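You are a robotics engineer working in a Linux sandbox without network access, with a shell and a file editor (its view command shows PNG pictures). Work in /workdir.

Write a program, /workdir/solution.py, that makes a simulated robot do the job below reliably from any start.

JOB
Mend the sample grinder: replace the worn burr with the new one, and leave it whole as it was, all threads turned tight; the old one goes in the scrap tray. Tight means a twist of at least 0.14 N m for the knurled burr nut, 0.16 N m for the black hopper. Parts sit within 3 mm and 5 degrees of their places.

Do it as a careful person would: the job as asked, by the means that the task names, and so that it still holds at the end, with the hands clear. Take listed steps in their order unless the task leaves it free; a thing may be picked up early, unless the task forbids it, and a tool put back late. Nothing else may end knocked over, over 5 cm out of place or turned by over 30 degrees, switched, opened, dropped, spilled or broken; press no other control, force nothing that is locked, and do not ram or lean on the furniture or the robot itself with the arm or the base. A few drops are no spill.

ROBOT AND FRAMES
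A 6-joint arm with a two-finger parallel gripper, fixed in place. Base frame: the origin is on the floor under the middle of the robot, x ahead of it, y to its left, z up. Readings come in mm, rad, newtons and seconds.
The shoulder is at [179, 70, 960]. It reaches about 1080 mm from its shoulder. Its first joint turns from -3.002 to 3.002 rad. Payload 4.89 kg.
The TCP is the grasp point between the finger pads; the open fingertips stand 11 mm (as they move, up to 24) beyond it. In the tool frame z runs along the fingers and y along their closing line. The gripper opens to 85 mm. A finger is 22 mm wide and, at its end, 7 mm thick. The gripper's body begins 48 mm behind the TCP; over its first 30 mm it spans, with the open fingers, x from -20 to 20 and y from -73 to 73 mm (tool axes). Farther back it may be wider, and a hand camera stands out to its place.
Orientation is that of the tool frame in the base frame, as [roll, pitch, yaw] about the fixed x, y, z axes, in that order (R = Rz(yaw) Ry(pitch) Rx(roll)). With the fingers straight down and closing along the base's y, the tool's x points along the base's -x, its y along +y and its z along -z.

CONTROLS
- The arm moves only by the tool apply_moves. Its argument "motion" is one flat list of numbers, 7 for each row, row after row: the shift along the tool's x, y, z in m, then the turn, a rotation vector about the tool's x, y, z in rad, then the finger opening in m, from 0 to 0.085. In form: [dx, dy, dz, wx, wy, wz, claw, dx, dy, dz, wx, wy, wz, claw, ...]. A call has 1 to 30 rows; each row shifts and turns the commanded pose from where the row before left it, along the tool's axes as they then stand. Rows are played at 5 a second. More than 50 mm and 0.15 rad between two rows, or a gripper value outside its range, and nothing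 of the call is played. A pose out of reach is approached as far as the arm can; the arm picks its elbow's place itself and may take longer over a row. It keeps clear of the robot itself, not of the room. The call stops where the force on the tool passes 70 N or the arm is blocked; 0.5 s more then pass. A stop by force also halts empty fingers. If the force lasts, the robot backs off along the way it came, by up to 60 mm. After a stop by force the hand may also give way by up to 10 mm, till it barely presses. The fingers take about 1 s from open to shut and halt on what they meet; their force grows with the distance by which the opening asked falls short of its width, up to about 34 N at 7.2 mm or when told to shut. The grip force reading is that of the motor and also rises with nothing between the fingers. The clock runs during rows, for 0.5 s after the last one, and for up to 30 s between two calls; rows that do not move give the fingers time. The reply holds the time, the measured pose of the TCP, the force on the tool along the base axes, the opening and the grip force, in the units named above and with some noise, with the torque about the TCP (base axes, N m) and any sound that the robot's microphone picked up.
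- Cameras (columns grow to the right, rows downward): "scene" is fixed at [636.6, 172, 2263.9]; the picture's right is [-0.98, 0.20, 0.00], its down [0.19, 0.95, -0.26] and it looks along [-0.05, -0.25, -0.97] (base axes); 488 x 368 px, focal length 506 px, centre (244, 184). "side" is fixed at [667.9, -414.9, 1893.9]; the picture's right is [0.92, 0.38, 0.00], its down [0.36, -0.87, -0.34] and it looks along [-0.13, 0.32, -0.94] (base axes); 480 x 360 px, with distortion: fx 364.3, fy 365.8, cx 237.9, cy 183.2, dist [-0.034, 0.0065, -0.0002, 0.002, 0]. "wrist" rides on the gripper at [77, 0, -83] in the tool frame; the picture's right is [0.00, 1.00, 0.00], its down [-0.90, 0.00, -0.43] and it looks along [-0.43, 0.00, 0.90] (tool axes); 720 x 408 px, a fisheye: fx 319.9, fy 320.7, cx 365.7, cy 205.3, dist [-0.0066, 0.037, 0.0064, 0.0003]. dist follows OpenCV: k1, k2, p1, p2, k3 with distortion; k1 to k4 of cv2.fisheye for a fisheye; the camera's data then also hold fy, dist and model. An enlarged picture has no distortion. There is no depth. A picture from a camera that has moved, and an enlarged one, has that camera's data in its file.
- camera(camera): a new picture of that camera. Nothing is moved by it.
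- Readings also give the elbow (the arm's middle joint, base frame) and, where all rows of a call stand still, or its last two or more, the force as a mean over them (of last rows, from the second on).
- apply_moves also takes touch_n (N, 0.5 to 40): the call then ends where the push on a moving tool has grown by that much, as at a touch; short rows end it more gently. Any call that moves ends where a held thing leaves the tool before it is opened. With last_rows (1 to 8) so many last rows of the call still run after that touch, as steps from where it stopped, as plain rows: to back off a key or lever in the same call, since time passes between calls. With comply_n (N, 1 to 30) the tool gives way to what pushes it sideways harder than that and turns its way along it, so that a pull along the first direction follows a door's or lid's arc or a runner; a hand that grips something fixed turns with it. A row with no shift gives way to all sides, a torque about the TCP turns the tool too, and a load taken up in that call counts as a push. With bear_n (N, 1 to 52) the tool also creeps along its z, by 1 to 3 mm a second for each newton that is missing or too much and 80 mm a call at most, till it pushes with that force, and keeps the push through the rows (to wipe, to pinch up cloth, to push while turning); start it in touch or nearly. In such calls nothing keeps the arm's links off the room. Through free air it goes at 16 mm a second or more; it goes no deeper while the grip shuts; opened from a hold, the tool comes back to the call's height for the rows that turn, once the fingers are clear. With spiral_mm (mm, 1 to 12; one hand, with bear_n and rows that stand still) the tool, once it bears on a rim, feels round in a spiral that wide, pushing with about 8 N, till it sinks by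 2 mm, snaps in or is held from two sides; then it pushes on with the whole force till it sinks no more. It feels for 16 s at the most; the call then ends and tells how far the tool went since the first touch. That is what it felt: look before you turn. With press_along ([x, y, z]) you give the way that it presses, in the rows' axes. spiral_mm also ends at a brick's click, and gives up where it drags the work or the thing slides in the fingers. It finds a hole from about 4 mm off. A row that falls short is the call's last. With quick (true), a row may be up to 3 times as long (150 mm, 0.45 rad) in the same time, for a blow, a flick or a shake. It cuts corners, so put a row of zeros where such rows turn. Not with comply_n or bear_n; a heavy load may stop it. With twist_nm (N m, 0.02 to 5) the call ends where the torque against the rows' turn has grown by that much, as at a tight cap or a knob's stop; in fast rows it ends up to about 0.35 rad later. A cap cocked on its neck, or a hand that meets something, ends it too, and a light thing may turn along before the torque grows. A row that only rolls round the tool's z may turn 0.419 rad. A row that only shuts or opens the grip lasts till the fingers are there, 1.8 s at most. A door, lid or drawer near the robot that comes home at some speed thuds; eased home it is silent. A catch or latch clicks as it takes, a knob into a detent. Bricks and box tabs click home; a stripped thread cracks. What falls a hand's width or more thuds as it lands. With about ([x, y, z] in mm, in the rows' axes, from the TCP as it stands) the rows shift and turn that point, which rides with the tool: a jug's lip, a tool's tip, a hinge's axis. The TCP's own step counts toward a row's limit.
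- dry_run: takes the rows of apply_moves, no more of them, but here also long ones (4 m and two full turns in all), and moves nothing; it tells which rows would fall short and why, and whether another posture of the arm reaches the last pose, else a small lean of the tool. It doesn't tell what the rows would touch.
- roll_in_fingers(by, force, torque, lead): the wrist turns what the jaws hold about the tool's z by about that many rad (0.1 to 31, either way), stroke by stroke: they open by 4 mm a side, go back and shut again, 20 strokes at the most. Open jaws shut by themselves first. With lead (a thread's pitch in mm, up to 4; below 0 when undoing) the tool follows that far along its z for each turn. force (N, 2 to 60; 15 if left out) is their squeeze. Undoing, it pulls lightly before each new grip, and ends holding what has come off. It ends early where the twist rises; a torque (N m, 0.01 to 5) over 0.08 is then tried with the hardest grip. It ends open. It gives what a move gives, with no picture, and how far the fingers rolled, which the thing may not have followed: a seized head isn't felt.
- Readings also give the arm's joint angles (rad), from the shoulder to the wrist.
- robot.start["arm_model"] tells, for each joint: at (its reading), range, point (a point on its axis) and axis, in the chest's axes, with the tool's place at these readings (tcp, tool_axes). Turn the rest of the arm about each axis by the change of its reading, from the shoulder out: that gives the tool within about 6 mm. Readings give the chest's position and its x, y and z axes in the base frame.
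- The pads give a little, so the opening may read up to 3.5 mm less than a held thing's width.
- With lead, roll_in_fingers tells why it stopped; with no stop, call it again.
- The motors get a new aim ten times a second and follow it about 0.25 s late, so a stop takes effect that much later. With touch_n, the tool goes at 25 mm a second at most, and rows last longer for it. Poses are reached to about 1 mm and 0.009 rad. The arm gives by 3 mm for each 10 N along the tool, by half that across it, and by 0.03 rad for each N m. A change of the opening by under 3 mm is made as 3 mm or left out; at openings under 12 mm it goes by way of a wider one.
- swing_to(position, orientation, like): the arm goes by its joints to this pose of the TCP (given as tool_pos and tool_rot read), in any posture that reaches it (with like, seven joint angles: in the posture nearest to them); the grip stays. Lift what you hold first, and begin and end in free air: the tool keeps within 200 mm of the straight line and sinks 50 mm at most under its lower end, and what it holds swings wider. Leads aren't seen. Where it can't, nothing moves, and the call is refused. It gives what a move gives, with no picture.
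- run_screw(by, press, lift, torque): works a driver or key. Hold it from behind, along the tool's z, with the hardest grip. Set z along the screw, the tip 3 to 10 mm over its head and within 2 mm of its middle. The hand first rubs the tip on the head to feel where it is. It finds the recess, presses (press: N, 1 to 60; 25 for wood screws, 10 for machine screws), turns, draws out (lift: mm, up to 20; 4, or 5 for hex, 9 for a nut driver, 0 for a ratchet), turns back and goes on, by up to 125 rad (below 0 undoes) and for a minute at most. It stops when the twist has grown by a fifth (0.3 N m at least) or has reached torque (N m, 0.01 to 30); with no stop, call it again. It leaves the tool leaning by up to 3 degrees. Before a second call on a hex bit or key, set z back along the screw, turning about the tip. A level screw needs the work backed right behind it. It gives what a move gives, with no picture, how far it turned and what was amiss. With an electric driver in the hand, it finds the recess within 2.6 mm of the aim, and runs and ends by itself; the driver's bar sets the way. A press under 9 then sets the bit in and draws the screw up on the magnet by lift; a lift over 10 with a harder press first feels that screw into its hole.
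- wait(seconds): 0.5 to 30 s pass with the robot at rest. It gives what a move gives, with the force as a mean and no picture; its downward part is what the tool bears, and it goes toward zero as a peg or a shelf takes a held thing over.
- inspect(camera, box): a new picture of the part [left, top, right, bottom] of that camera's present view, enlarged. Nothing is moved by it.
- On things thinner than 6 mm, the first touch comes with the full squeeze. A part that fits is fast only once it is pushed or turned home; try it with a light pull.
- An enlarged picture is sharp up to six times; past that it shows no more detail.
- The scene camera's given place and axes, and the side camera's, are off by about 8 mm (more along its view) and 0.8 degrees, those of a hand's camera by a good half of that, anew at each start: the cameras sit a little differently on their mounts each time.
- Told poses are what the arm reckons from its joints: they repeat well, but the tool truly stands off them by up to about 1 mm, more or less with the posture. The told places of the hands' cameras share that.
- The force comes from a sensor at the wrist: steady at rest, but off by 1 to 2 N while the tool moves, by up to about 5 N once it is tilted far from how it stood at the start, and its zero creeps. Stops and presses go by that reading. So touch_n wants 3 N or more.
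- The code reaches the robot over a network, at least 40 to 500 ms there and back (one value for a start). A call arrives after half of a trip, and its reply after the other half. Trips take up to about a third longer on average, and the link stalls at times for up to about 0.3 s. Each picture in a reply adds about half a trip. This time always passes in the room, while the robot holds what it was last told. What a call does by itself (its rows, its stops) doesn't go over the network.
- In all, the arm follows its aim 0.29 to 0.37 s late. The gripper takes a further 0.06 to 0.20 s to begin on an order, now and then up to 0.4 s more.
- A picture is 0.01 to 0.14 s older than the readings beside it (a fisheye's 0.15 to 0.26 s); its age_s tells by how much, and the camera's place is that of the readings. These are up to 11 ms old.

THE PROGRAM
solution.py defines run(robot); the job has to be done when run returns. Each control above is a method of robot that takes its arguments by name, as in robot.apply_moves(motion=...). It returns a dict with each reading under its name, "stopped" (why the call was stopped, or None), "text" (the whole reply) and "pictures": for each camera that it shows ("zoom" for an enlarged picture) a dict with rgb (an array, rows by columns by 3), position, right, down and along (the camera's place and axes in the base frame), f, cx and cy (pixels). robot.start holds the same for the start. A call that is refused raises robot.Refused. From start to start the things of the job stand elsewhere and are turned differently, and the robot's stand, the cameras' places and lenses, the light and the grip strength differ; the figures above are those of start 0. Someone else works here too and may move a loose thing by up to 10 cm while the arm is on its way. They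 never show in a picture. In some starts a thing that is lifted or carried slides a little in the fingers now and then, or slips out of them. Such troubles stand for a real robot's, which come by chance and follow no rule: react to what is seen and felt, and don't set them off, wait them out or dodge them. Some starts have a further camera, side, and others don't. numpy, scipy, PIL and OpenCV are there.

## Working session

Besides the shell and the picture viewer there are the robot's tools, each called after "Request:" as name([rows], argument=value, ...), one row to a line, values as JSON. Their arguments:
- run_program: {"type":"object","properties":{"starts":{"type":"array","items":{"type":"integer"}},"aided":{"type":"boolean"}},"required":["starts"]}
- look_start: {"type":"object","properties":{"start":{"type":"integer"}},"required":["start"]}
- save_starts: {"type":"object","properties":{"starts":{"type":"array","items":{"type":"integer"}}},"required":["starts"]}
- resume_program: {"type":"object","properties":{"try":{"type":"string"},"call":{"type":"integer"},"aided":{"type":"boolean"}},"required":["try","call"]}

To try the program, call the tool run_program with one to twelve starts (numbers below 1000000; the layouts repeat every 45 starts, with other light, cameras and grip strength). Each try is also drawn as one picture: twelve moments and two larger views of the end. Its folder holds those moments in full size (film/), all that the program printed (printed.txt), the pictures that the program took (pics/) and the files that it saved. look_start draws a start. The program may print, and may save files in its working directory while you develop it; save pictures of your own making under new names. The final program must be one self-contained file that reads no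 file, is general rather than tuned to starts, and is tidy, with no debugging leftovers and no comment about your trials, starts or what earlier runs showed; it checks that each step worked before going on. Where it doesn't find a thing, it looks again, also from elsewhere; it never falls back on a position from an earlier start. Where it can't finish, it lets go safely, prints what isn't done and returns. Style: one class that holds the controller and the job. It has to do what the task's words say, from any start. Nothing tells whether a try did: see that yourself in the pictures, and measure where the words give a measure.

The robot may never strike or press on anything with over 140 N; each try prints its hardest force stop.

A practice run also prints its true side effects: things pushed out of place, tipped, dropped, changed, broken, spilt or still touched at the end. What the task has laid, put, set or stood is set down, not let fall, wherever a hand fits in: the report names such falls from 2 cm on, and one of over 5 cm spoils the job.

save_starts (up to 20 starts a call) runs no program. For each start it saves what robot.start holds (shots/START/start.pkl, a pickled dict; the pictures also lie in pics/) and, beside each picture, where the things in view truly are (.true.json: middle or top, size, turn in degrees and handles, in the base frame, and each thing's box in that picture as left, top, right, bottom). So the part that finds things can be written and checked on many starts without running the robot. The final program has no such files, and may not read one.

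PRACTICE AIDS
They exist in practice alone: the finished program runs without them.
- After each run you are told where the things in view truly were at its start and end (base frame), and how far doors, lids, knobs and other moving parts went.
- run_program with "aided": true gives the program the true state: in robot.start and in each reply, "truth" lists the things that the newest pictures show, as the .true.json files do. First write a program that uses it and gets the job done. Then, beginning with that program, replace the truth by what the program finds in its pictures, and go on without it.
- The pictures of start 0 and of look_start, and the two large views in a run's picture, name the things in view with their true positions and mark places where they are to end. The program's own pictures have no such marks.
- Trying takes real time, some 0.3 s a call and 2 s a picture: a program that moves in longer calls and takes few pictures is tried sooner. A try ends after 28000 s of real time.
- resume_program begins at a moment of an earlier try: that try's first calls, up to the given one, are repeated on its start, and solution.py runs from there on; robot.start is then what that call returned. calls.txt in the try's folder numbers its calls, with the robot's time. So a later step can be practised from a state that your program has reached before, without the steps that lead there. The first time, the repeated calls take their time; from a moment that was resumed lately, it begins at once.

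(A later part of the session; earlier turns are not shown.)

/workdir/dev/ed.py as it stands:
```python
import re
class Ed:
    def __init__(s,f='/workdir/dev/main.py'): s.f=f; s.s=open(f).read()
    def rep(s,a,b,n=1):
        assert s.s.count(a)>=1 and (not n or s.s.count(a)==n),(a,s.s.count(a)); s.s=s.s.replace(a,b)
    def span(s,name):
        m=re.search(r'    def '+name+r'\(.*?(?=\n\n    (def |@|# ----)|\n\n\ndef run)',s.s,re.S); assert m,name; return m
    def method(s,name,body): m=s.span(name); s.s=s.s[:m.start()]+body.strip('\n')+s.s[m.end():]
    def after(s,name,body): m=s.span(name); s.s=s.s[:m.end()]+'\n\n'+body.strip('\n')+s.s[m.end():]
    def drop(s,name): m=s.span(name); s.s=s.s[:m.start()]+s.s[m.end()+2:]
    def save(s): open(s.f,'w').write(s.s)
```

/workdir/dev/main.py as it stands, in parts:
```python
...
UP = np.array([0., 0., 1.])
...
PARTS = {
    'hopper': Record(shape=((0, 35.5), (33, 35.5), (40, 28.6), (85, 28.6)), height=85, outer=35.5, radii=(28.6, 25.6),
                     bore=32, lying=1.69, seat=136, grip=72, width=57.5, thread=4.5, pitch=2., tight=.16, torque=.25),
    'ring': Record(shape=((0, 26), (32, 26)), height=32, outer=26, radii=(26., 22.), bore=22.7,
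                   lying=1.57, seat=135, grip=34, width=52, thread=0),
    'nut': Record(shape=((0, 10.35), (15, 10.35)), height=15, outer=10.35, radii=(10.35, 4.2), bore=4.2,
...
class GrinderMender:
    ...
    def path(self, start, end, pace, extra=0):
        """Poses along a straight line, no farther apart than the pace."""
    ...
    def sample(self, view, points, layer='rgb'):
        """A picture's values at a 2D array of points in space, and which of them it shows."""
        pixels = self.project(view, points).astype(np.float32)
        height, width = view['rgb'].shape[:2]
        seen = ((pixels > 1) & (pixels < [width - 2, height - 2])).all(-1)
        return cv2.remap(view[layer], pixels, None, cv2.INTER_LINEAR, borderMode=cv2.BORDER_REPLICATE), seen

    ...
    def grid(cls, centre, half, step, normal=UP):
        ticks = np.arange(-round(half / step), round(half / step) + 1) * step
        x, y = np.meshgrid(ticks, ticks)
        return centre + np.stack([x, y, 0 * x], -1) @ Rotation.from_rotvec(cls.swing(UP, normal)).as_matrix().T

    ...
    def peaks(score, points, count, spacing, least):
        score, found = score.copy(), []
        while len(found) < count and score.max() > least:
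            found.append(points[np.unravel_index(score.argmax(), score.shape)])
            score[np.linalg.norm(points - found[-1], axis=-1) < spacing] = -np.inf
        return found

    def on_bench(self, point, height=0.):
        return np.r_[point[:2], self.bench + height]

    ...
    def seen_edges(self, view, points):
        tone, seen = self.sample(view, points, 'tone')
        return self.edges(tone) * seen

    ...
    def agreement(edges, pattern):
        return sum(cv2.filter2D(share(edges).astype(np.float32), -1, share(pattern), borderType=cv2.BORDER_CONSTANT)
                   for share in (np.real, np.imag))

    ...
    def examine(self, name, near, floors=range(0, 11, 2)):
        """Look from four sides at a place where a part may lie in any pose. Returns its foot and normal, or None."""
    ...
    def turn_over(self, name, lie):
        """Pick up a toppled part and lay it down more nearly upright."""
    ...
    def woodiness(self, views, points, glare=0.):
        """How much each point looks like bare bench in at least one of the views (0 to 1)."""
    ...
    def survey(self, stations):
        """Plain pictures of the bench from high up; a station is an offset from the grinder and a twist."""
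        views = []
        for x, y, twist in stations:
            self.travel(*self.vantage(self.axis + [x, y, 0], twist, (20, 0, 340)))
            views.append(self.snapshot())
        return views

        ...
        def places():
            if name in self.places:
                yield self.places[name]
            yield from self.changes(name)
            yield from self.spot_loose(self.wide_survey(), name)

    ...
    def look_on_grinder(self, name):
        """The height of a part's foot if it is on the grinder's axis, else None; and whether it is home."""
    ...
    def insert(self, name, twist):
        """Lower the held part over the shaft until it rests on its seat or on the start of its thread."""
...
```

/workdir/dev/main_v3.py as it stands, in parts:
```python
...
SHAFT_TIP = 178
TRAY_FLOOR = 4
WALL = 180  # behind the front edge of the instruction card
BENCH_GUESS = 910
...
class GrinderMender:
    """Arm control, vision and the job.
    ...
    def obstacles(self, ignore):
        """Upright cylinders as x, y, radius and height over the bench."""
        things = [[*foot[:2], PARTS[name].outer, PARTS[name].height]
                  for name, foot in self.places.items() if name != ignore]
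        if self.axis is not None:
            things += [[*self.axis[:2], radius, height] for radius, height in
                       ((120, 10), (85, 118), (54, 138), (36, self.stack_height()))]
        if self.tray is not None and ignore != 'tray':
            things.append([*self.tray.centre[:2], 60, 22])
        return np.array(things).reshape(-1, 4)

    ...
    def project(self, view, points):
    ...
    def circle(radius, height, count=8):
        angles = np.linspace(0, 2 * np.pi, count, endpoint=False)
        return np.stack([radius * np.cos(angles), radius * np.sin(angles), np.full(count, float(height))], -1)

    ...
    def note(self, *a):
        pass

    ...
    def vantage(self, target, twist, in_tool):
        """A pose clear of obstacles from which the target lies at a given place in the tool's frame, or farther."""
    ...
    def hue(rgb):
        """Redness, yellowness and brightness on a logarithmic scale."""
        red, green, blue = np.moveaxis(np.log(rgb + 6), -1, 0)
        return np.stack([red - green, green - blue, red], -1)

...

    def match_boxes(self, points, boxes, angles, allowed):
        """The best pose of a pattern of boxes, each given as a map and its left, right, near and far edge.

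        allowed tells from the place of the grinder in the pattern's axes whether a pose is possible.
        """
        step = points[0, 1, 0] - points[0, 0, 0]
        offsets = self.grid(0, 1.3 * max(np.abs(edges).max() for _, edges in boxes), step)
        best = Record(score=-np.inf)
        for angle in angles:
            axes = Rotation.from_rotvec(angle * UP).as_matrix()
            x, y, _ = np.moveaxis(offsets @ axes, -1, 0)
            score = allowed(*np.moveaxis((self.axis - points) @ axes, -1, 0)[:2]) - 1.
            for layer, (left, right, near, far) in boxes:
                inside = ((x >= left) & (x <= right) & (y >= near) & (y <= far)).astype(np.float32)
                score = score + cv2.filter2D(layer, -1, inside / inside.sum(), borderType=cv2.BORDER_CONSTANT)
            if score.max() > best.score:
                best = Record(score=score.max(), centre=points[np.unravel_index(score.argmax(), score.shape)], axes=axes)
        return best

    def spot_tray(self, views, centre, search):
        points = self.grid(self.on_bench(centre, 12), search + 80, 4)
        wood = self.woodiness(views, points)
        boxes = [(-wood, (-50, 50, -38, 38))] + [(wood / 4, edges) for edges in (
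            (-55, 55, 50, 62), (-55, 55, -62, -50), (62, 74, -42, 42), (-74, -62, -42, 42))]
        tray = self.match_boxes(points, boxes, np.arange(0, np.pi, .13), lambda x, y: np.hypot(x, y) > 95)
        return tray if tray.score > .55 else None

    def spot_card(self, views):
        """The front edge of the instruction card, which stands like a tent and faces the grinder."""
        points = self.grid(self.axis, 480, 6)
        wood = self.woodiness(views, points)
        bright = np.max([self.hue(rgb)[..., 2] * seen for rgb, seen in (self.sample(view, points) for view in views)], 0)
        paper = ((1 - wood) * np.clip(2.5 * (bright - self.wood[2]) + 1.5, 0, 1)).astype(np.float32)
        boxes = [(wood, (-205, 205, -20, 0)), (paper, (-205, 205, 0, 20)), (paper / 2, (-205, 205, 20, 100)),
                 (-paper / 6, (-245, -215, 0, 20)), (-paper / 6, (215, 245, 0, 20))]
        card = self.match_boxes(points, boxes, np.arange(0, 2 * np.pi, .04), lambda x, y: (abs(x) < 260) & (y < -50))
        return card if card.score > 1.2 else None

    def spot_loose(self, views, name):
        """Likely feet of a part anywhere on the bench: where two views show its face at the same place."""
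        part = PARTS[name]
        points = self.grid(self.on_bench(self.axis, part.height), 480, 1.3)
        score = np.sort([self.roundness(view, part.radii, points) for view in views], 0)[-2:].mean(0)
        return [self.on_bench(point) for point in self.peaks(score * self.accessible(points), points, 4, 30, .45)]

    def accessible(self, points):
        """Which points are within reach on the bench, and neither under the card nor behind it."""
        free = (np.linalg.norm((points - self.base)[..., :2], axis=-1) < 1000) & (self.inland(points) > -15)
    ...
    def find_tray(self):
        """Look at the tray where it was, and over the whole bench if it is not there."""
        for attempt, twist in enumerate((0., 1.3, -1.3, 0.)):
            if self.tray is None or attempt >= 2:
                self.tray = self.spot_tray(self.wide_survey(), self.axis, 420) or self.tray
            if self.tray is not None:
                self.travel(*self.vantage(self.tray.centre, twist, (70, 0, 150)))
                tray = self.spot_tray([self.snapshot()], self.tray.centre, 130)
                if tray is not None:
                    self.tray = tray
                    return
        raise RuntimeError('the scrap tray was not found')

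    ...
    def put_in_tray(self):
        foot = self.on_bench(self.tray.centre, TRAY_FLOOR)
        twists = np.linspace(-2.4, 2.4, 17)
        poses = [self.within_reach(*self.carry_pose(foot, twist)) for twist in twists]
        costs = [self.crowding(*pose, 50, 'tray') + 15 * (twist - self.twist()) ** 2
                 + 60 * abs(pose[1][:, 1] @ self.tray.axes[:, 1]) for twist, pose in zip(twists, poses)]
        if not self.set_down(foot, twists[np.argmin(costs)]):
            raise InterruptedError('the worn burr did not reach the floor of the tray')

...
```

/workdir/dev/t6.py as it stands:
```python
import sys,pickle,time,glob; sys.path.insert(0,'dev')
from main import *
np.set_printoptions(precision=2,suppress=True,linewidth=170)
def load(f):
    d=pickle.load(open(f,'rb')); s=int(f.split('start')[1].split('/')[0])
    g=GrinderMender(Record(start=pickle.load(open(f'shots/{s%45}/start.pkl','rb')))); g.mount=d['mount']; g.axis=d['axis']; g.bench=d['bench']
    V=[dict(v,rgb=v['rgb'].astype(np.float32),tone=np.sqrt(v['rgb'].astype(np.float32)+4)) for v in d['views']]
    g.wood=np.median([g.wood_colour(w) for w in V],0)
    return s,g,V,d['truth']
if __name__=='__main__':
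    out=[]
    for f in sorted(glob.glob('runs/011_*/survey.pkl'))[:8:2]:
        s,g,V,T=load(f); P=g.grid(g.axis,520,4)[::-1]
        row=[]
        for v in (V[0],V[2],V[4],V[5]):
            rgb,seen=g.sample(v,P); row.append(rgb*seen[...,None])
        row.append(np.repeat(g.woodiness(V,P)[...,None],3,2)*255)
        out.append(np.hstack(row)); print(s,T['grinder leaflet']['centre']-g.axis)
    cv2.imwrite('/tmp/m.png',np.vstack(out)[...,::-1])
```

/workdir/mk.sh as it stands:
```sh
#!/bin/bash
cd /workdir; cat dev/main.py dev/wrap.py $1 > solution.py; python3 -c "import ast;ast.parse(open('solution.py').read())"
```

View /workdir/m.png

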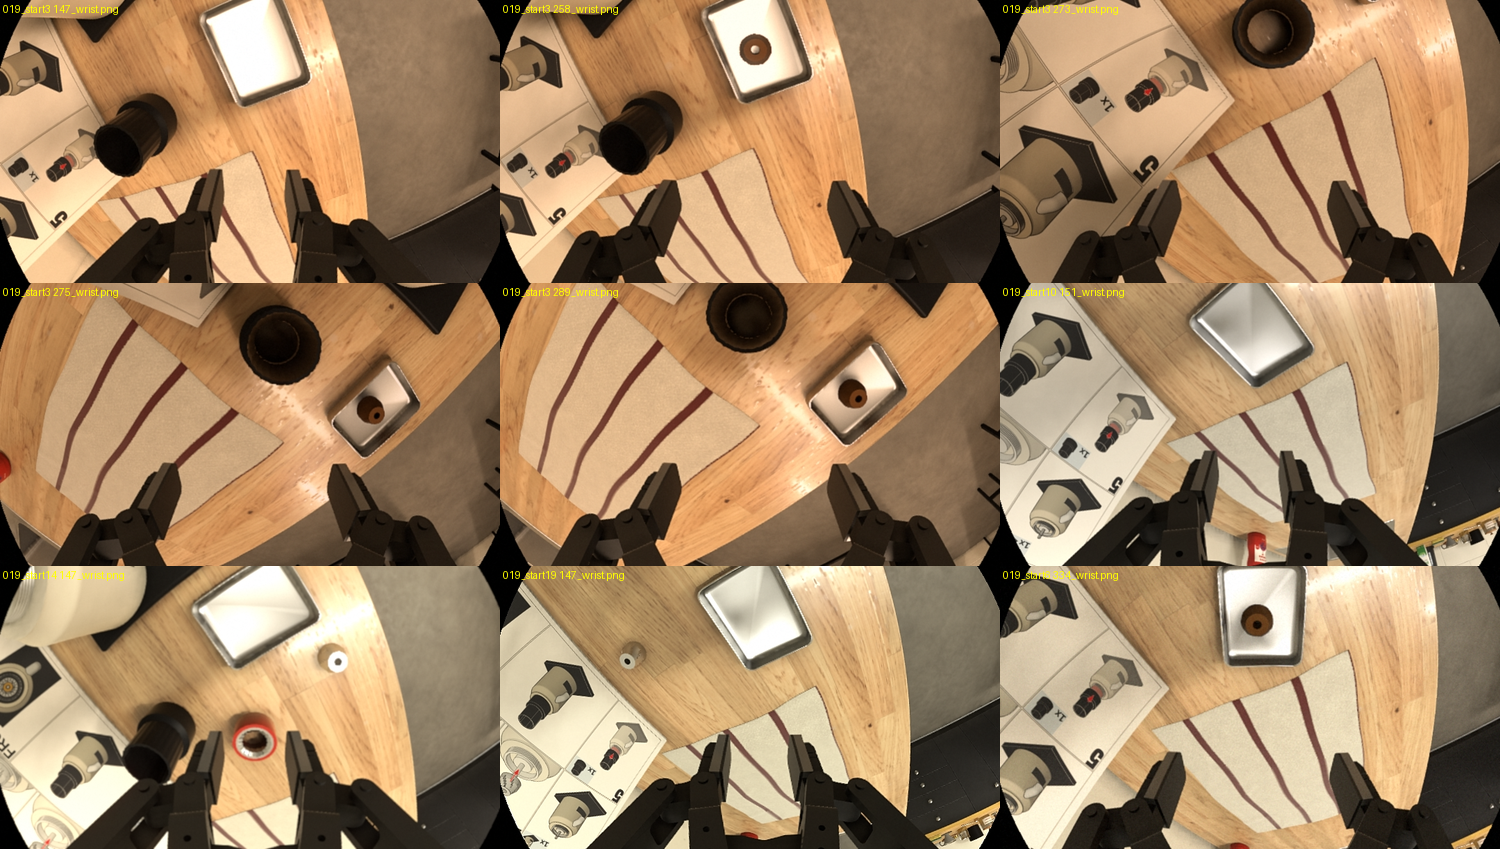

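```bash
cd /workdir && cat > dev/t15.py <<'EOF'
import sys; sys.path.insert(0,'dev')
from t6 import *
import json
from PIL import Image
def spot(self,views,centre,search,half=(51,38.5),h=21,step=2,w=0.):
    points=self.grid(self.on_bench(centre,h),search+70,step)
    edges=[self.seen_edges(v,points) for v in views]
    wood=self.woodiness(views,points)
    offsets=self.grid(0,70,step); S=[];A=np.arange(0,np.pi,.06)
    for a in A:
        axes=Rotation.from_rotvec(a*UP).as_matrix()
        x,y=np.moveaxis(np.abs(offsets@axes)[...,:2]-half,-1,0)
        rim=np.exp(-.5*(np.maximum(x,y)/2)**2)
        pat=rim/rim.sum()*np.sign(x-y)*np.exp(2j*a)
        sc=np.sort([self.agreement(e,pat) for e in edges],0)[-2:].mean(0)
        ins=(np.maximum(x,y)<-8).astype(np.float32)
        S.append(sc-w*cv2.filter2D(wood,-1,ins/ins.sum()))
    return np.array(S),A,points
for f in sorted(glob.glob('runs/019_*/survey.pkl')+glob.glob('runs/015_start[1245]*/survey.pkl')):
    s,g,V,T=load(f); t=np.array(T['scrap']['top']); out=[]
    for vs in (V,):
      for half,h in (((51,38.5),21),((50,37.5),22)):
        t0=time.process_time(); S,A,P=spot(g,vs,g.axis,420,half,h,w=.3); M=S.max(0); near=np.linalg.norm((P-t)[...,:2],axis=-1)<30
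        i=np.unravel_index((M-9*~near).argmax(),M.shape)
        out+=[f'true {M[i]:.2f} err {(P[i]-t)[:2]} ang {(np.degrees(A[S[:,i[0],i[1]].argmax()])-T["scrap"]["yaw"]+90)%180-90:.0f} false {M[~near].max():.2f} t {time.process_time()-t0:.0f}']
    print(s,*out,sep=' | ')
EOF
python3 dev/t15.py
```

```text
1 | true 0.78 err [ -9.18 -13.41] ang 1 false 0.54 t 6 | true 0.79 err [ -9.18 -11.41] ang 1 false 0.54 t 6
10 | true 0.74 err [-1.47  2.17] ang -1 false 0.55 t 6 | true 0.71 err [-3.47  2.17] ang -1 false 0.54 t 6
12 | true 0.76 err [-10.62  -8.55] ang -1 false 0.53 t 6 | true 0.77 err [-10.62  -4.55] ang -1 false 0.54 t 6
13 | true 0.77 err [-12.09  -7.25] ang -3 false 0.55 t 6 | true 0.78 err [-12.09  -5.25] ang 1 false 0.55 t 6
14 | true 0.76 err [-10.73 -11.22] ang -0 false 0.54 t 6 | true 0.75 err [-10.73 -11.22] ang -0 false 0.55 t 6
16 | true 0.79 err [-11.13 -10.93] ang -1 false 0.55 t 6 | true 0.79 err [-11.13  -8.93] ang 3 false 0.56 t 6
2 | true 0.72 err [-2.4   2.67] ang -1 false 0.59 t 6 | true 0.68 err [-2.4   2.67] ang -1 false 0.59 t 6
4 | true 0.73 err [-12.43 -10.02] ang -1 false 0.52 t 7 | true 0.74 err [-12.43  -8.02] ang 2 false 0.52 t 7
5 | true 0.74 err [-10.82  -4.45] ang -1 false 0.54 t 7 | true 0.76 err [-10.82  -6.45] ang -1 false 0.55 t 7
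10 | true 0.74 err [-1.49  2.14] ang -1 false 0.55 t 7 | true 0.71 err [-1.49  2.14] ang -1 false 0.54 t 7
11 | true 0.75 err [-10.42  -4.59] ang 2 false 0.54 t 7 | true 0.76 err [-10.42  -6.59] ang 2 false 0.54 t 7
14 | true 0.76 err [-0.79 -1.18] ang -0 false 0.54 t 6 | true 0.76 err [-4.79 -7.18] ang 3 false 0.54 t 7
15 | true 0.80 err [ 0.84 -0.2 ] ang -1 false 0.55 t 7 | true 0.77 err [-1.16 -8.2 ] ang 2 false 0.56 t 7
17 | true 0.74 err [-3.45  2.94] ang -1 false 0.54 t 7 | true 0.72 err [-15.45  -5.06] ang -1 false 0.54 t 7
18 | true 0.72 err [-8.47 -0.97] ang 1 false 0.54 t 6 | true 0.74 err [-10.47  -0.97] ang 1 false 0.54 t 6
19 | true 0.77 err [-13.62  -6.49] ang 2 false 0.64 t 6 | true 0.78 err [-13.62  -6.49] ang 2 false 0.62 t 6
3 | true 0.77 err [ 1.29 -2.39] ang -1 false 0.54 t 6 | true 0.79 err [-10.71 -10.39] ang 2 false 0.54 t 6
6 | true 0.72 err [-14.32  -6.87] ang -0 false 0.53 t 6 | true 0.72 err [-12.32  -2.87] ang -0 false 0.54 t 6
7 | true 0.77 err [ -8.33 -11.06] ang 1 false 0.52 t 7 | true 0.79 err [ -8.33 -11.06] ang 1 false 0.53 t 6
8 | true 0.71 err [-15.59 -10.36] ang -1 false 0.63 t 6 | true 0.72 err [-13.59  -2.36] ang -1 false 0.61 t 7
9 | true 0.78 err [2.92 1.74] ang 1 false 0.54 t 6 | true 0.77 err [2.92 1.74] ang 1 false 0.55 t 6
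```

```bash
cd /workdir && python3 - <<'EOF'
s=open('dev/t15.py').read()
s=s.replace("edges=[self.seen_edges(v,points) for v in views]","edges=[E(*self.sample(v,points,'tone'),fl) for v in views]").replace("w=0.):","w=0.,fl=.3):")
s=s.replace("def spot(","""def E(tone,seen,fl):
    tone=cv2.GaussianBlur(tone,(0,0),1.)
    dx,dy=(np.atleast_3d(cv2.Sobel(tone,-1,*o,scale=1/8)) for o in ((1,0),(0,1)))
    return ((dx+1j*dy)**2).sum(-1)/((dx**2+dy**2).sum(-1)+fl)*seen
def spot(""")
s=s.replace("for half,h in (((51,38.5),21),((50,37.5),22)):","for half,h,fl in (((51,38.5),21,.3),((51,38.5),21,1.)):").replace("half,h,w=.3)","half,h,w=.3,fl=fl)").replace("0,np.pi,.06","0,np.pi,.1").replace("+glob.glob('runs/015_start[1245]*/survey.pkl')","+glob.glob('runs/015_start[1245]/survey.pkl')")
open('dev/t15.py','w').write(s)
EOF
python3 dev/t15.py
```

```text
1 | true 0.66 err [ -9.18 -13.41] ang 1 false 0.45 t 4 | true 0.53 err [ -7.18 -13.41] ang 1 false 0.35 t 4
2 | true 0.57 err [-2.4   2.67] ang -1 false 0.51 t 4 | true 0.42 err [-2.4   2.67] ang -1 false 0.43 t 4
4 | true 0.59 err [-10.43  -6.02] ang -1 false 0.44 t 4 | true 0.46 err [-10.43  -6.02] ang -1 false 0.36 t 4
5 | true 0.63 err [-8.82 -4.45] ang -1 false 0.45 t 4 | true 0.51 err [-8.82 -4.45] ang -1 false 0.36 t 4
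10 | true 0.59 err [-1.49  2.14] ang -2 false 0.47 t 4 | true 0.44 err [-1.49  2.14] ang -2 false 0.38 t 4
11 | true 0.62 err [-10.42  -4.59] ang 2 false 0.45 t 4 | true 0.48 err [-10.42  -4.59] ang 2 false 0.36 t 4
14 | true 0.61 err [-0.79 -1.18] ang -1 false 0.45 t 4 | true 0.48 err [1.21 0.82] ang -1 false 0.35 t 4
15 | true 0.68 err [ 0.84 -0.2 ] ang -2 false 0.45 t 4 | true 0.56 err [ 0.84 -0.2 ] ang -2 false 0.36 t 4
17 | true 0.63 err [-3.45  0.94] ang -0 false 0.45 t 4 | true 0.50 err [-3.45  0.94] ang -0 false 0.35 t 4
18 | true 0.56 err [-8.47 -0.97] ang 2 false 0.45 t 4 | true 0.42 err [-8.47 -2.97] ang 2 false 0.36 t 4
19 | true 0.64 err [-11.62  -4.49] ang -0 false 0.58 t 4 | true 0.51 err [-11.62  -4.49] ang -0 false 0.49 t 4
3 | true 0.65 err [ 1.29 -2.39] ang -1 false 0.44 t 4 | true 0.51 err [ 1.29 -2.39] ang -1 false 0.34 t 4
6 | true 0.57 err [-14.32  -8.87] ang -0 false 0.45 t 4 | true 0.42 err [-14.32  -6.87] ang -0 false 0.35 t 4
7 | true 0.63 err [ -8.33 -13.06] ang -1 false 0.43 t 4 | true 0.50 err [ -8.33 -13.06] ang -1 false 0.34 t 4
8 | true 0.56 err [-15.59  -8.36] ang 1 false 0.58 t 4 | true 0.41 err [-15.59  -8.36] ang 1 false 0.50 t 4
9 | true 0.63 err [2.92 1.74] ang -1 false 0.45 t 4 | true 0.48 err [2.92 1.74] ang -1 false 0.35 t 4
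```

```bash
cd /workdir && cat > dev/t16.py <<'EOF'
import sys; sys.path.insert(0,'dev')
from t6 import *
rows=[]
for f in ['runs/019_start%d/survey.pkl'%s for s in (6,8,15)]:
    s,g,V,T=load(f); t=np.array(T['scrap']['top']); print(T['scrap'],T.get('scrap tray'))
    R=Rotation.from_euler('z',T['scrap']['yaw'],degrees=True).as_matrix()
    P=g.on_bench(t,21)+g.grid(0,85,.75)@R.T; row=[]
    for v in V:
        rgb,seen=g.sample(v,P); im=(rgb*seen[...,None]).astype(np.uint8); c=im.shape[0]//2
        cv2.rectangle(im,(c-69,c-53),(c+69,c+53),(0,255,0),1); row.append(im)
    rows.append(np.hstack(row))
cv2.imwrite('m.png',np.vstack(rows)[...,::-1])
EOF
python3 dev/t16.py
```

```text
{'name': 'scrap', 'top': [866.0, -239.0, 914.0], 'size': [104.0, 79.0], 'yaw': 155.0} {'name': 'scrap tray', 'centre': [866.0, -239.0, 921.0], 'size': [110.0, 85.0, 22.0], 'yaw': 155.0, 'tilt': 0, 'foot_top_z': [910.0, 932.0]}
{'name': 'scrap', 'top': [813.0, -286.0, 914.0], 'size': [104.0, 79.0], 'yaw': 159.0} {'name': 'scrap tray', 'centre': [813.0, -286.0, 921.0], 'size': [110.0, 85.0, 22.0], 'yaw': 159.0, 'tilt': 0, 'foot_top_z': [910.0, 932.0]}
{'name': 'scrap', 'top': [756.0, -106.0, 914.0], 'size': [104.0, 79.0], 'yaw': -172.0} {'name': 'scrap tray', 'centre': [756.0, -106.0, 921.0], 'size': [110.0, 85.0, 22.0], 'yaw': -172.0, 'tilt': 0, 'foot_top_z': [910.0, 932.0]}
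```

View /workdir/m.png

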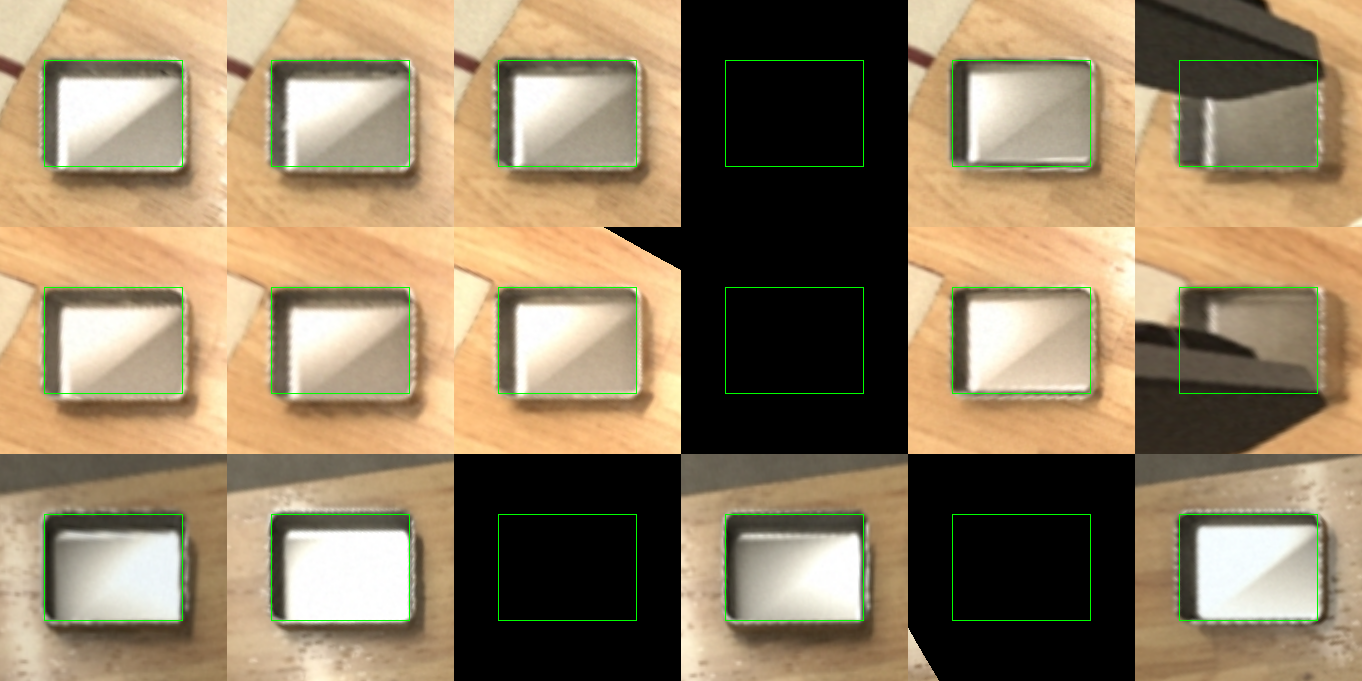

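```bash
cd /workdir && cat > /tmp/e.py <<'EOF'
import sys; sys.path.insert(0,'dev')
from ed import Ed
e=Ed()
e.method('match_boxes','''
    def match_pattern(self, points, reach, angles, rate):
        """The best pose of a pattern. rate scores every place, given the pattern's axes and a grid in these."""
        offsets = self.grid(0, reach, points[0, 1, 0] - points[0, 0, 0])
        best = Record(score=-np.inf)
        for angle in angles:
            axes = Rotation.from_rotvec(angle * UP).as_matrix()
            score = rate(axes, *np.moveaxis(offsets @ axes, -1, 0)[:2])
            if score.max() > best.score:
                best = Record(score=score.max(), centre=points[np.unravel_index(score.argmax(), score.shape)], axes=axes)
        return best

    @staticmethod
    def mean_over(layer, mask):
        return cv2.filter2D(layer, -1, (mask / mask.sum()).astype(np.float32), borderType=cv2.BORDER_CONSTANT)
''')
e.method('spot_tray','''
    def spot_tray(self, views, centre, search):
        """The tray: a rectangular rim with wood around it and none inside."""
        points = self.grid(self.on_bench(centre, TRAY.height), search + 80, 2.5)
        wood = self.woodiness(views, points)
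        edges = [self.seen_edges(view, points) for view in views]

        def rate(axes, x, y):
            x, y = np.abs(x) - TRAY.length / 2, np.abs(y) - TRAY.width / 2
            outside = np.maximum(x, y)
            rim = np.exp(-.5 * (outside / 2.5) ** 2)
            pattern = rim / rim.sum() * np.sign(x - y) * complex(*axes[:2, 0]) ** 2
            outline = np.sort([self.agreement(layer, pattern) for layer in edges], 0)[-2:].mean(0)
            return outline + .4 * (self.mean_over(wood, np.abs(outside - 10) < 6) - self.mean_over(wood, outside < 0))

        tray = self.match_pattern(points, 85, np.arange(0, np.pi, .1), rate)
        self.note('tray', tray.score)
        return tray if tray.score > .75 else None
''')
e.method('spot_card','''
    def spot_card(self, views):
        """The front edge of the instruction card, which stands like a tent and faces the grinder."""
        points = self.grid(self.axis, 480, 6)
        wood = self.woodiness(views, points)
        bright = np.max([self.hue(rgb)[..., 2] * seen for rgb, seen in (self.sample(view, points) for view in views)], 0)
        paper = ((1 - wood) * np.clip(2.5 * (bright - self.wood[2]) + 1.5, 0, 1)).astype(np.float32)

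        def rate(axes, x, y):
            along, behind, _ = np.moveaxis((self.axis - points) @ axes, -1, 0)
            middle, ends = np.abs(x) <= 205, np.abs(np.abs(x) - 230) <= 15
            score = (self.mean_over(wood, middle & (np.abs(y + 10) <= 10))
                     + self.mean_over(paper, middle & (np.abs(y - 10) <= 10))
                     + self.mean_over(paper, middle & (np.abs(y - 60) <= 40)) / 2
                     - self.mean_over(paper, ends & (np.abs(y - 10) <= 10)) / 3)
            return score * (np.abs(along) < 260) * (behind < -50)

        card = self.match_pattern(points, 260, np.arange(0, 2 * np.pi, .04), rate)
        return card if card.score > 1.2 else None
''')
e.rep("TRAY_FLOOR = 4\n","TRAY = Record(length=108, width=83, height=22, floor=4)\n")
e.rep("TRAY_FLOOR","TRAY.floor",0)
e.rep("things.append([*self.tray.centre[:2], 60, 22])","things.append([*self.tray.centre[:2], 62, TRAY.height])")
e.rep("self.vantage(self.tray.centre, twist, (70, 0, 150))","self.vantage(self.tray.centre, twist, (25, 0, 170))")
e.rep("+ 60 * abs(pose[1][:, 1] @ self.tray.axes[:, 1])","+ 400 * abs(pose[1][:, 1] @ self.tray.axes[:, 1])")
e.save()
EOF
python3 /tmp/e.py; cat > dev/t15.py <<'EOF'
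import sys; sys.path.insert(0,'dev')
from t6 import *
import main_v3
for f in sorted(glob.glob('runs/019_*/survey.pkl')+glob.glob('runs/015_start[1245]/survey.pkl')+glob.glob('runs/015_start1[236]/survey.pkl')):
    s,g,V,T=load(f); t=np.array(T['scrap']['top']); sc=[]; g.note=lambda n,v:sc.append(v)
    tr=g.spot_tray(V,g.axis,420)
    one=[g.spot_tray([v],t,130) for v in V]
    # blank the tray out to see the best false score
    W=[]
    for v in V:
        w=dict(v,rgb=v['rgb'].copy()); m=np.zeros(w['rgb'].shape[:2],np.uint8); cv2.fillConvexPoly(m,cv2.convexHull(g.project(v,t+np.vstack([g.circle(75,0,16),g.circle(75,22,16)])).astype(np.int32)),1)
        w['rgb']=cv2.inpaint(v['rgb'].astype(np.uint8),m,3,cv2.INPAINT_TELEA).astype(np.float32); w['tone']=np.sqrt(w['rgb']+4); W.append(w)
    g.spot_tray(W,g.axis,420)
    c=g.spot_card(V); o=main_v3.GrinderMender.__new__(main_v3.GrinderMender); o.__dict__=g.__dict__; c0=o.spot_card(V)
    print(s,f'{sc[0]:.2f} false {sc[-1]:.2f}',tr and (tr.centre-t)[:2],'single',' '.join(f'{x:.2f}:{np.linalg.norm((k.centre-t)[:2]):.0f}' if k else f'({x:.2f})' for x,k in zip(sc[1:],one)),'card',(c.centre-c0.centre)[:2],round(c.score-c0.score,2))
EOF
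python3 dev/t15.py
```

```text
1 1.17 false 0.63 [ 0.82 -1.41] single 0.99:0 1.01:2 (0.57) (0.71) (0.55) 1.18:4 card [0. 0.] 0.0
12 1.13 false 0.72 [ 0.88 -0.05] single 1.03:0 1.09:0 (0.56) (0.48) 1.13:0 1.11:2 card [0. 0.] 0.0
13 1.14 false 0.69 [ 0.41 -0.75] single 1.11:0 1.12:0 1.13:0 (0.57) 1.14:0 (0.65) card [0. 0.] -0.0
16 1.14 false 0.72 [-0.13 -0.93] single 1.03:2 1.03:2 (0.54) (0.53) 1.08:2 1.10:2 card [0. 0.] 0.0
2 1.11 false 0.71 [-2.9   1.67] single 1.17:2 1.17:2 1.13:0 (0.40) 1.12:2 0.88:6 card [0. 0.] -0.0
4 1.10 false 0.63 [-0.43 -1.02] single 1.08:0 1.12:0 (0.63) (0.43) 1.12:0 0.79:2 card [0. 0.] -0.0
5 1.10 false 0.64 [ 0.68 -2.45] single 1.04:2 1.09:2 1.14:0 (0.53) 1.15:2 0.78:2 card [0. 0.] 0.0
10 1.09 false 0.67 [-1.99  0.14] single 1.13:2 1.03:2 1.13:2 (0.58) 1.13:4 (0.66) card [0. 0.] -0.0
11 1.12 false 0.63 [0.08 1.41] single 1.10:2 1.12:0 1.15:0 (0.44) 1.16:0 0.85:2 card [0. 0.] 0.0
14 1.12 false 0.70 [-1.79 -0.68] single 0.94:0 0.98:0 0.77:144 0.76:169 1.06:0 1.11:4 card [0. 0.] 0.0
15 1.18 false 0.63 [-0.66 -1.7 ] single 1.07:2 1.07:0 (0.40) 1.14:2 (0.38) 1.03:0 card [0. 0.] -0.0
17 1.14 false 0.67 [-1.95 -1.06] single 1.12:2 1.12:2 1.08:2 (0.41) 1.13:0 0.78:6 card [6. 0.] 0.0
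18 1.10 false 0.70 [ 0.03 -2.47] single 1.08:2 1.09:2 1.09:0 (0.55) 1.11:0 0.97:4 card [0. 0.] 0.0
19 1.14 false 0.78 [-1.12 -1.99] single 1.10:0 1.15:2 1.16:0 (0.44) 1.13:2 (0.67) card [0. 0.] 0.0
3 1.13 false 0.73 [-0.21 -2.89] single 1.00:2 1.06:2 (0.66) (0.52) 1.09:2 1.04:4 card [0. 0.] -0.0
6 1.07 false 0.70 [-0.32  1.13] single 1.11:2 1.12:2 1.14:0 (0.46) 1.11:2 (0.65) card [0. 0.] 0.0
7 1.17 false 0.71 [-0.33  0.44] single 1.02:0 1.01:0 (0.71) (0.64) (0.61) 1.18:2 card [0. 0.] -0.0
8 1.08 false 0.78 [-0.59 -0.86] single 1.11:4 1.09:4 1.11:4 (0.46) 1.11:0 (0.65) card [0. 0.] -0.01
9 1.15 false 0.64 [ 0.42 -0.26] single 1.15:2 (0.43) (0.49) 1.13:4 (0.33) 1.18:0 card [0. 0.] 0.0
```

```bash
cd /workdir && cat > /tmp/e.py <<'EOF'
import sys; sys.path.insert(0,'dev')
from ed import Ed
e=Ed()
e.rep("tray.score > .75","tray.score > .86")
e.rep("""            self.claw = 85.
            height, _ = self.look_on_grinder(name)
            if height is not None:
                self.stack[name] = height
                del self.places[name]
            else:
                lie = self.examine(name, self.axis, range(132, 183, 3))
                if lie is not None:
                    self.turn_over(name, lie)
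""","""            self.search_grinder(name)
""")
e.after('lift_off','''
    def search_grinder(self, name):
        """See whether a lost part sits on the grinder's axis, and take it down if it lies there in another way."""
        self.claw = 85.
        height, _ = self.look_on_grinder(name)
        lie = self.examine(name, self.axis, range(132, 183, 3)) if height is None else None
        if lie is not None and lie.normal[2] ** 2 > .95 and np.hypot(*(lie.foot - self.axis)[:2]) < 4:
            if lie.normal[2] > 0 or name == 'nut':
                height = max(self.middle(name, lie)[2] - PARTS[name].height / 2 - self.bench, PARTS[name].seat)
        if height is not None:
            self.stack[name] = height
            del self.places[name]
        elif lie is not None:
            self.turn_over(name, lie)
''')
e.rep("""        spots = self.peaks(score, points, 14, 30, -np.inf)
""","""        spots = self.peaks(score, points, 14, 30, -np.inf)
        if not spots:
            raise RuntimeError(f'there is no room for the {name}')
""")
e.save()
EOF
python3 /tmp/e.py; ./mk.sh; for s in 7 9 19; do echo == $s; grep -E -A22 'left the tool' runs/019_start$s/log.txt | grep -E 'left the|lie |turn_over|changes| m .*True$' | cut -c1-170 | head -7; done
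```

```text
== 7
  68  130.7    ~ {} stopped in row 6: the held thing left the tool p (648.6 -361.6 1137.6) F (-0.9 -0.7 -0.3) op 41.1
  72  135.5    m ring r=0.96 q=0.98 c=(649.2 -361.7 1077.1) n=(0.2 -0.0) err(0.1 0.4 0.1) truetilt 0 (0.88 -0.13)True
  74  137.3    m nut r=0.90 q=0.93 c=(648.7 -362.1 1091.5) n=(0.0 0.0) err(-0.3 0.9 -0.0) truetilt 0 (0.06 0.79)True
  80  153.9    m ring r=0.89 q=0.99 c=(816.9 -289.9 965.2) n=(0.3 0.2) err(-0.2 1.0 0.2) truetilt 0 (0.81 -0.10)True
  87  169.3    m nut r=0.90 q=0.96 c=(648.6 -362.3 1092.4) n=(0.0 0.0) err(-0.4 0.7 0.9) truetilt 0 (0.06 0.79)True
== 9
  67  133.7    ~ {} heard: thud | stopped in row 13: the held thing left the tool p (676.2 -464.1 1044.8) F (0.0 0.1 0.2) op 42.8
  72  140.0    m ring r=0.97 q=0.98 c=(671.9 -423.8 941.0) n=(0.0 0.0) err(-0.1 0.2 -1.0) truetilt 0 (0.59 -0.21)True
  80  157.3    lie ring score 0.89 c=(670.6 -423.8 925.7) n=(0.00 0.00 1.00) tilt 0 err (-1.4 0.2 -0.3) truetilt 0 yaw 59.0
  83  175.8    m ring r=0.93 q=0.95 c=(672.0 -423.6 941.0) n=(0.0 0.0) err(0.0 0.4 -1.0) truetilt 0 (0.68 -0.19)True
  89  188.7    m ring r=0.89 q=0.98 c=(533.3 -363.1 964.4) n=(0.2 0.2) err(0.2 -0.2 -0.6) truetilt 0 (0.88 -0.05)True
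 295  580.3    ~ {} stopped in row 10: the held thing left the tool p (693.4 -476.2 1064.7) F (-0.8 0.4 -0.1) op 48.8
 300  586.7    m hopper r=0.84 q=0.98 c=(672.7 -438.1 995.3) n=(0.0 0.0) err(0.7 -0.1 0.8) truetilt 0 (-0.17 -0.27)True
== 19
 163  361.0    ~ {} stopped in row 7: the held thing left the tool p (637.4 -534.4 999.5) F (0.0 -0.1 0.6) op 11.7
 168  368.2    m nut r=0.89 q=1.00 c=(584.6 -535.0 922.9) n=(0.0 0.0) err(0.6 -0.0 -1.6) truetilt 0 (0.10 0.92)True
 176  388.0    lie nut score 0.95 c=(584.7 -534.1 917.4) n=(0.00 0.00 -1.00) tilt 180 err (0.7 0.9 0.4) truetilt 0 yaw 147.0
 178  414.2    m nut r=0.87 q=1.00 c=(584.8 -534.7 924.0) n=(0.0 0.0) err(0.8 0.3 -0.5) truetilt 0 (0.11 0.95)True
 184  428.1    m nut r=0.79 q=0.98 c=(655.7 -374.9 1115.9) n=(0.3 0.2) err(0.6 0.1 -0.6) truetilt 0 (0.09 0.94)True
```

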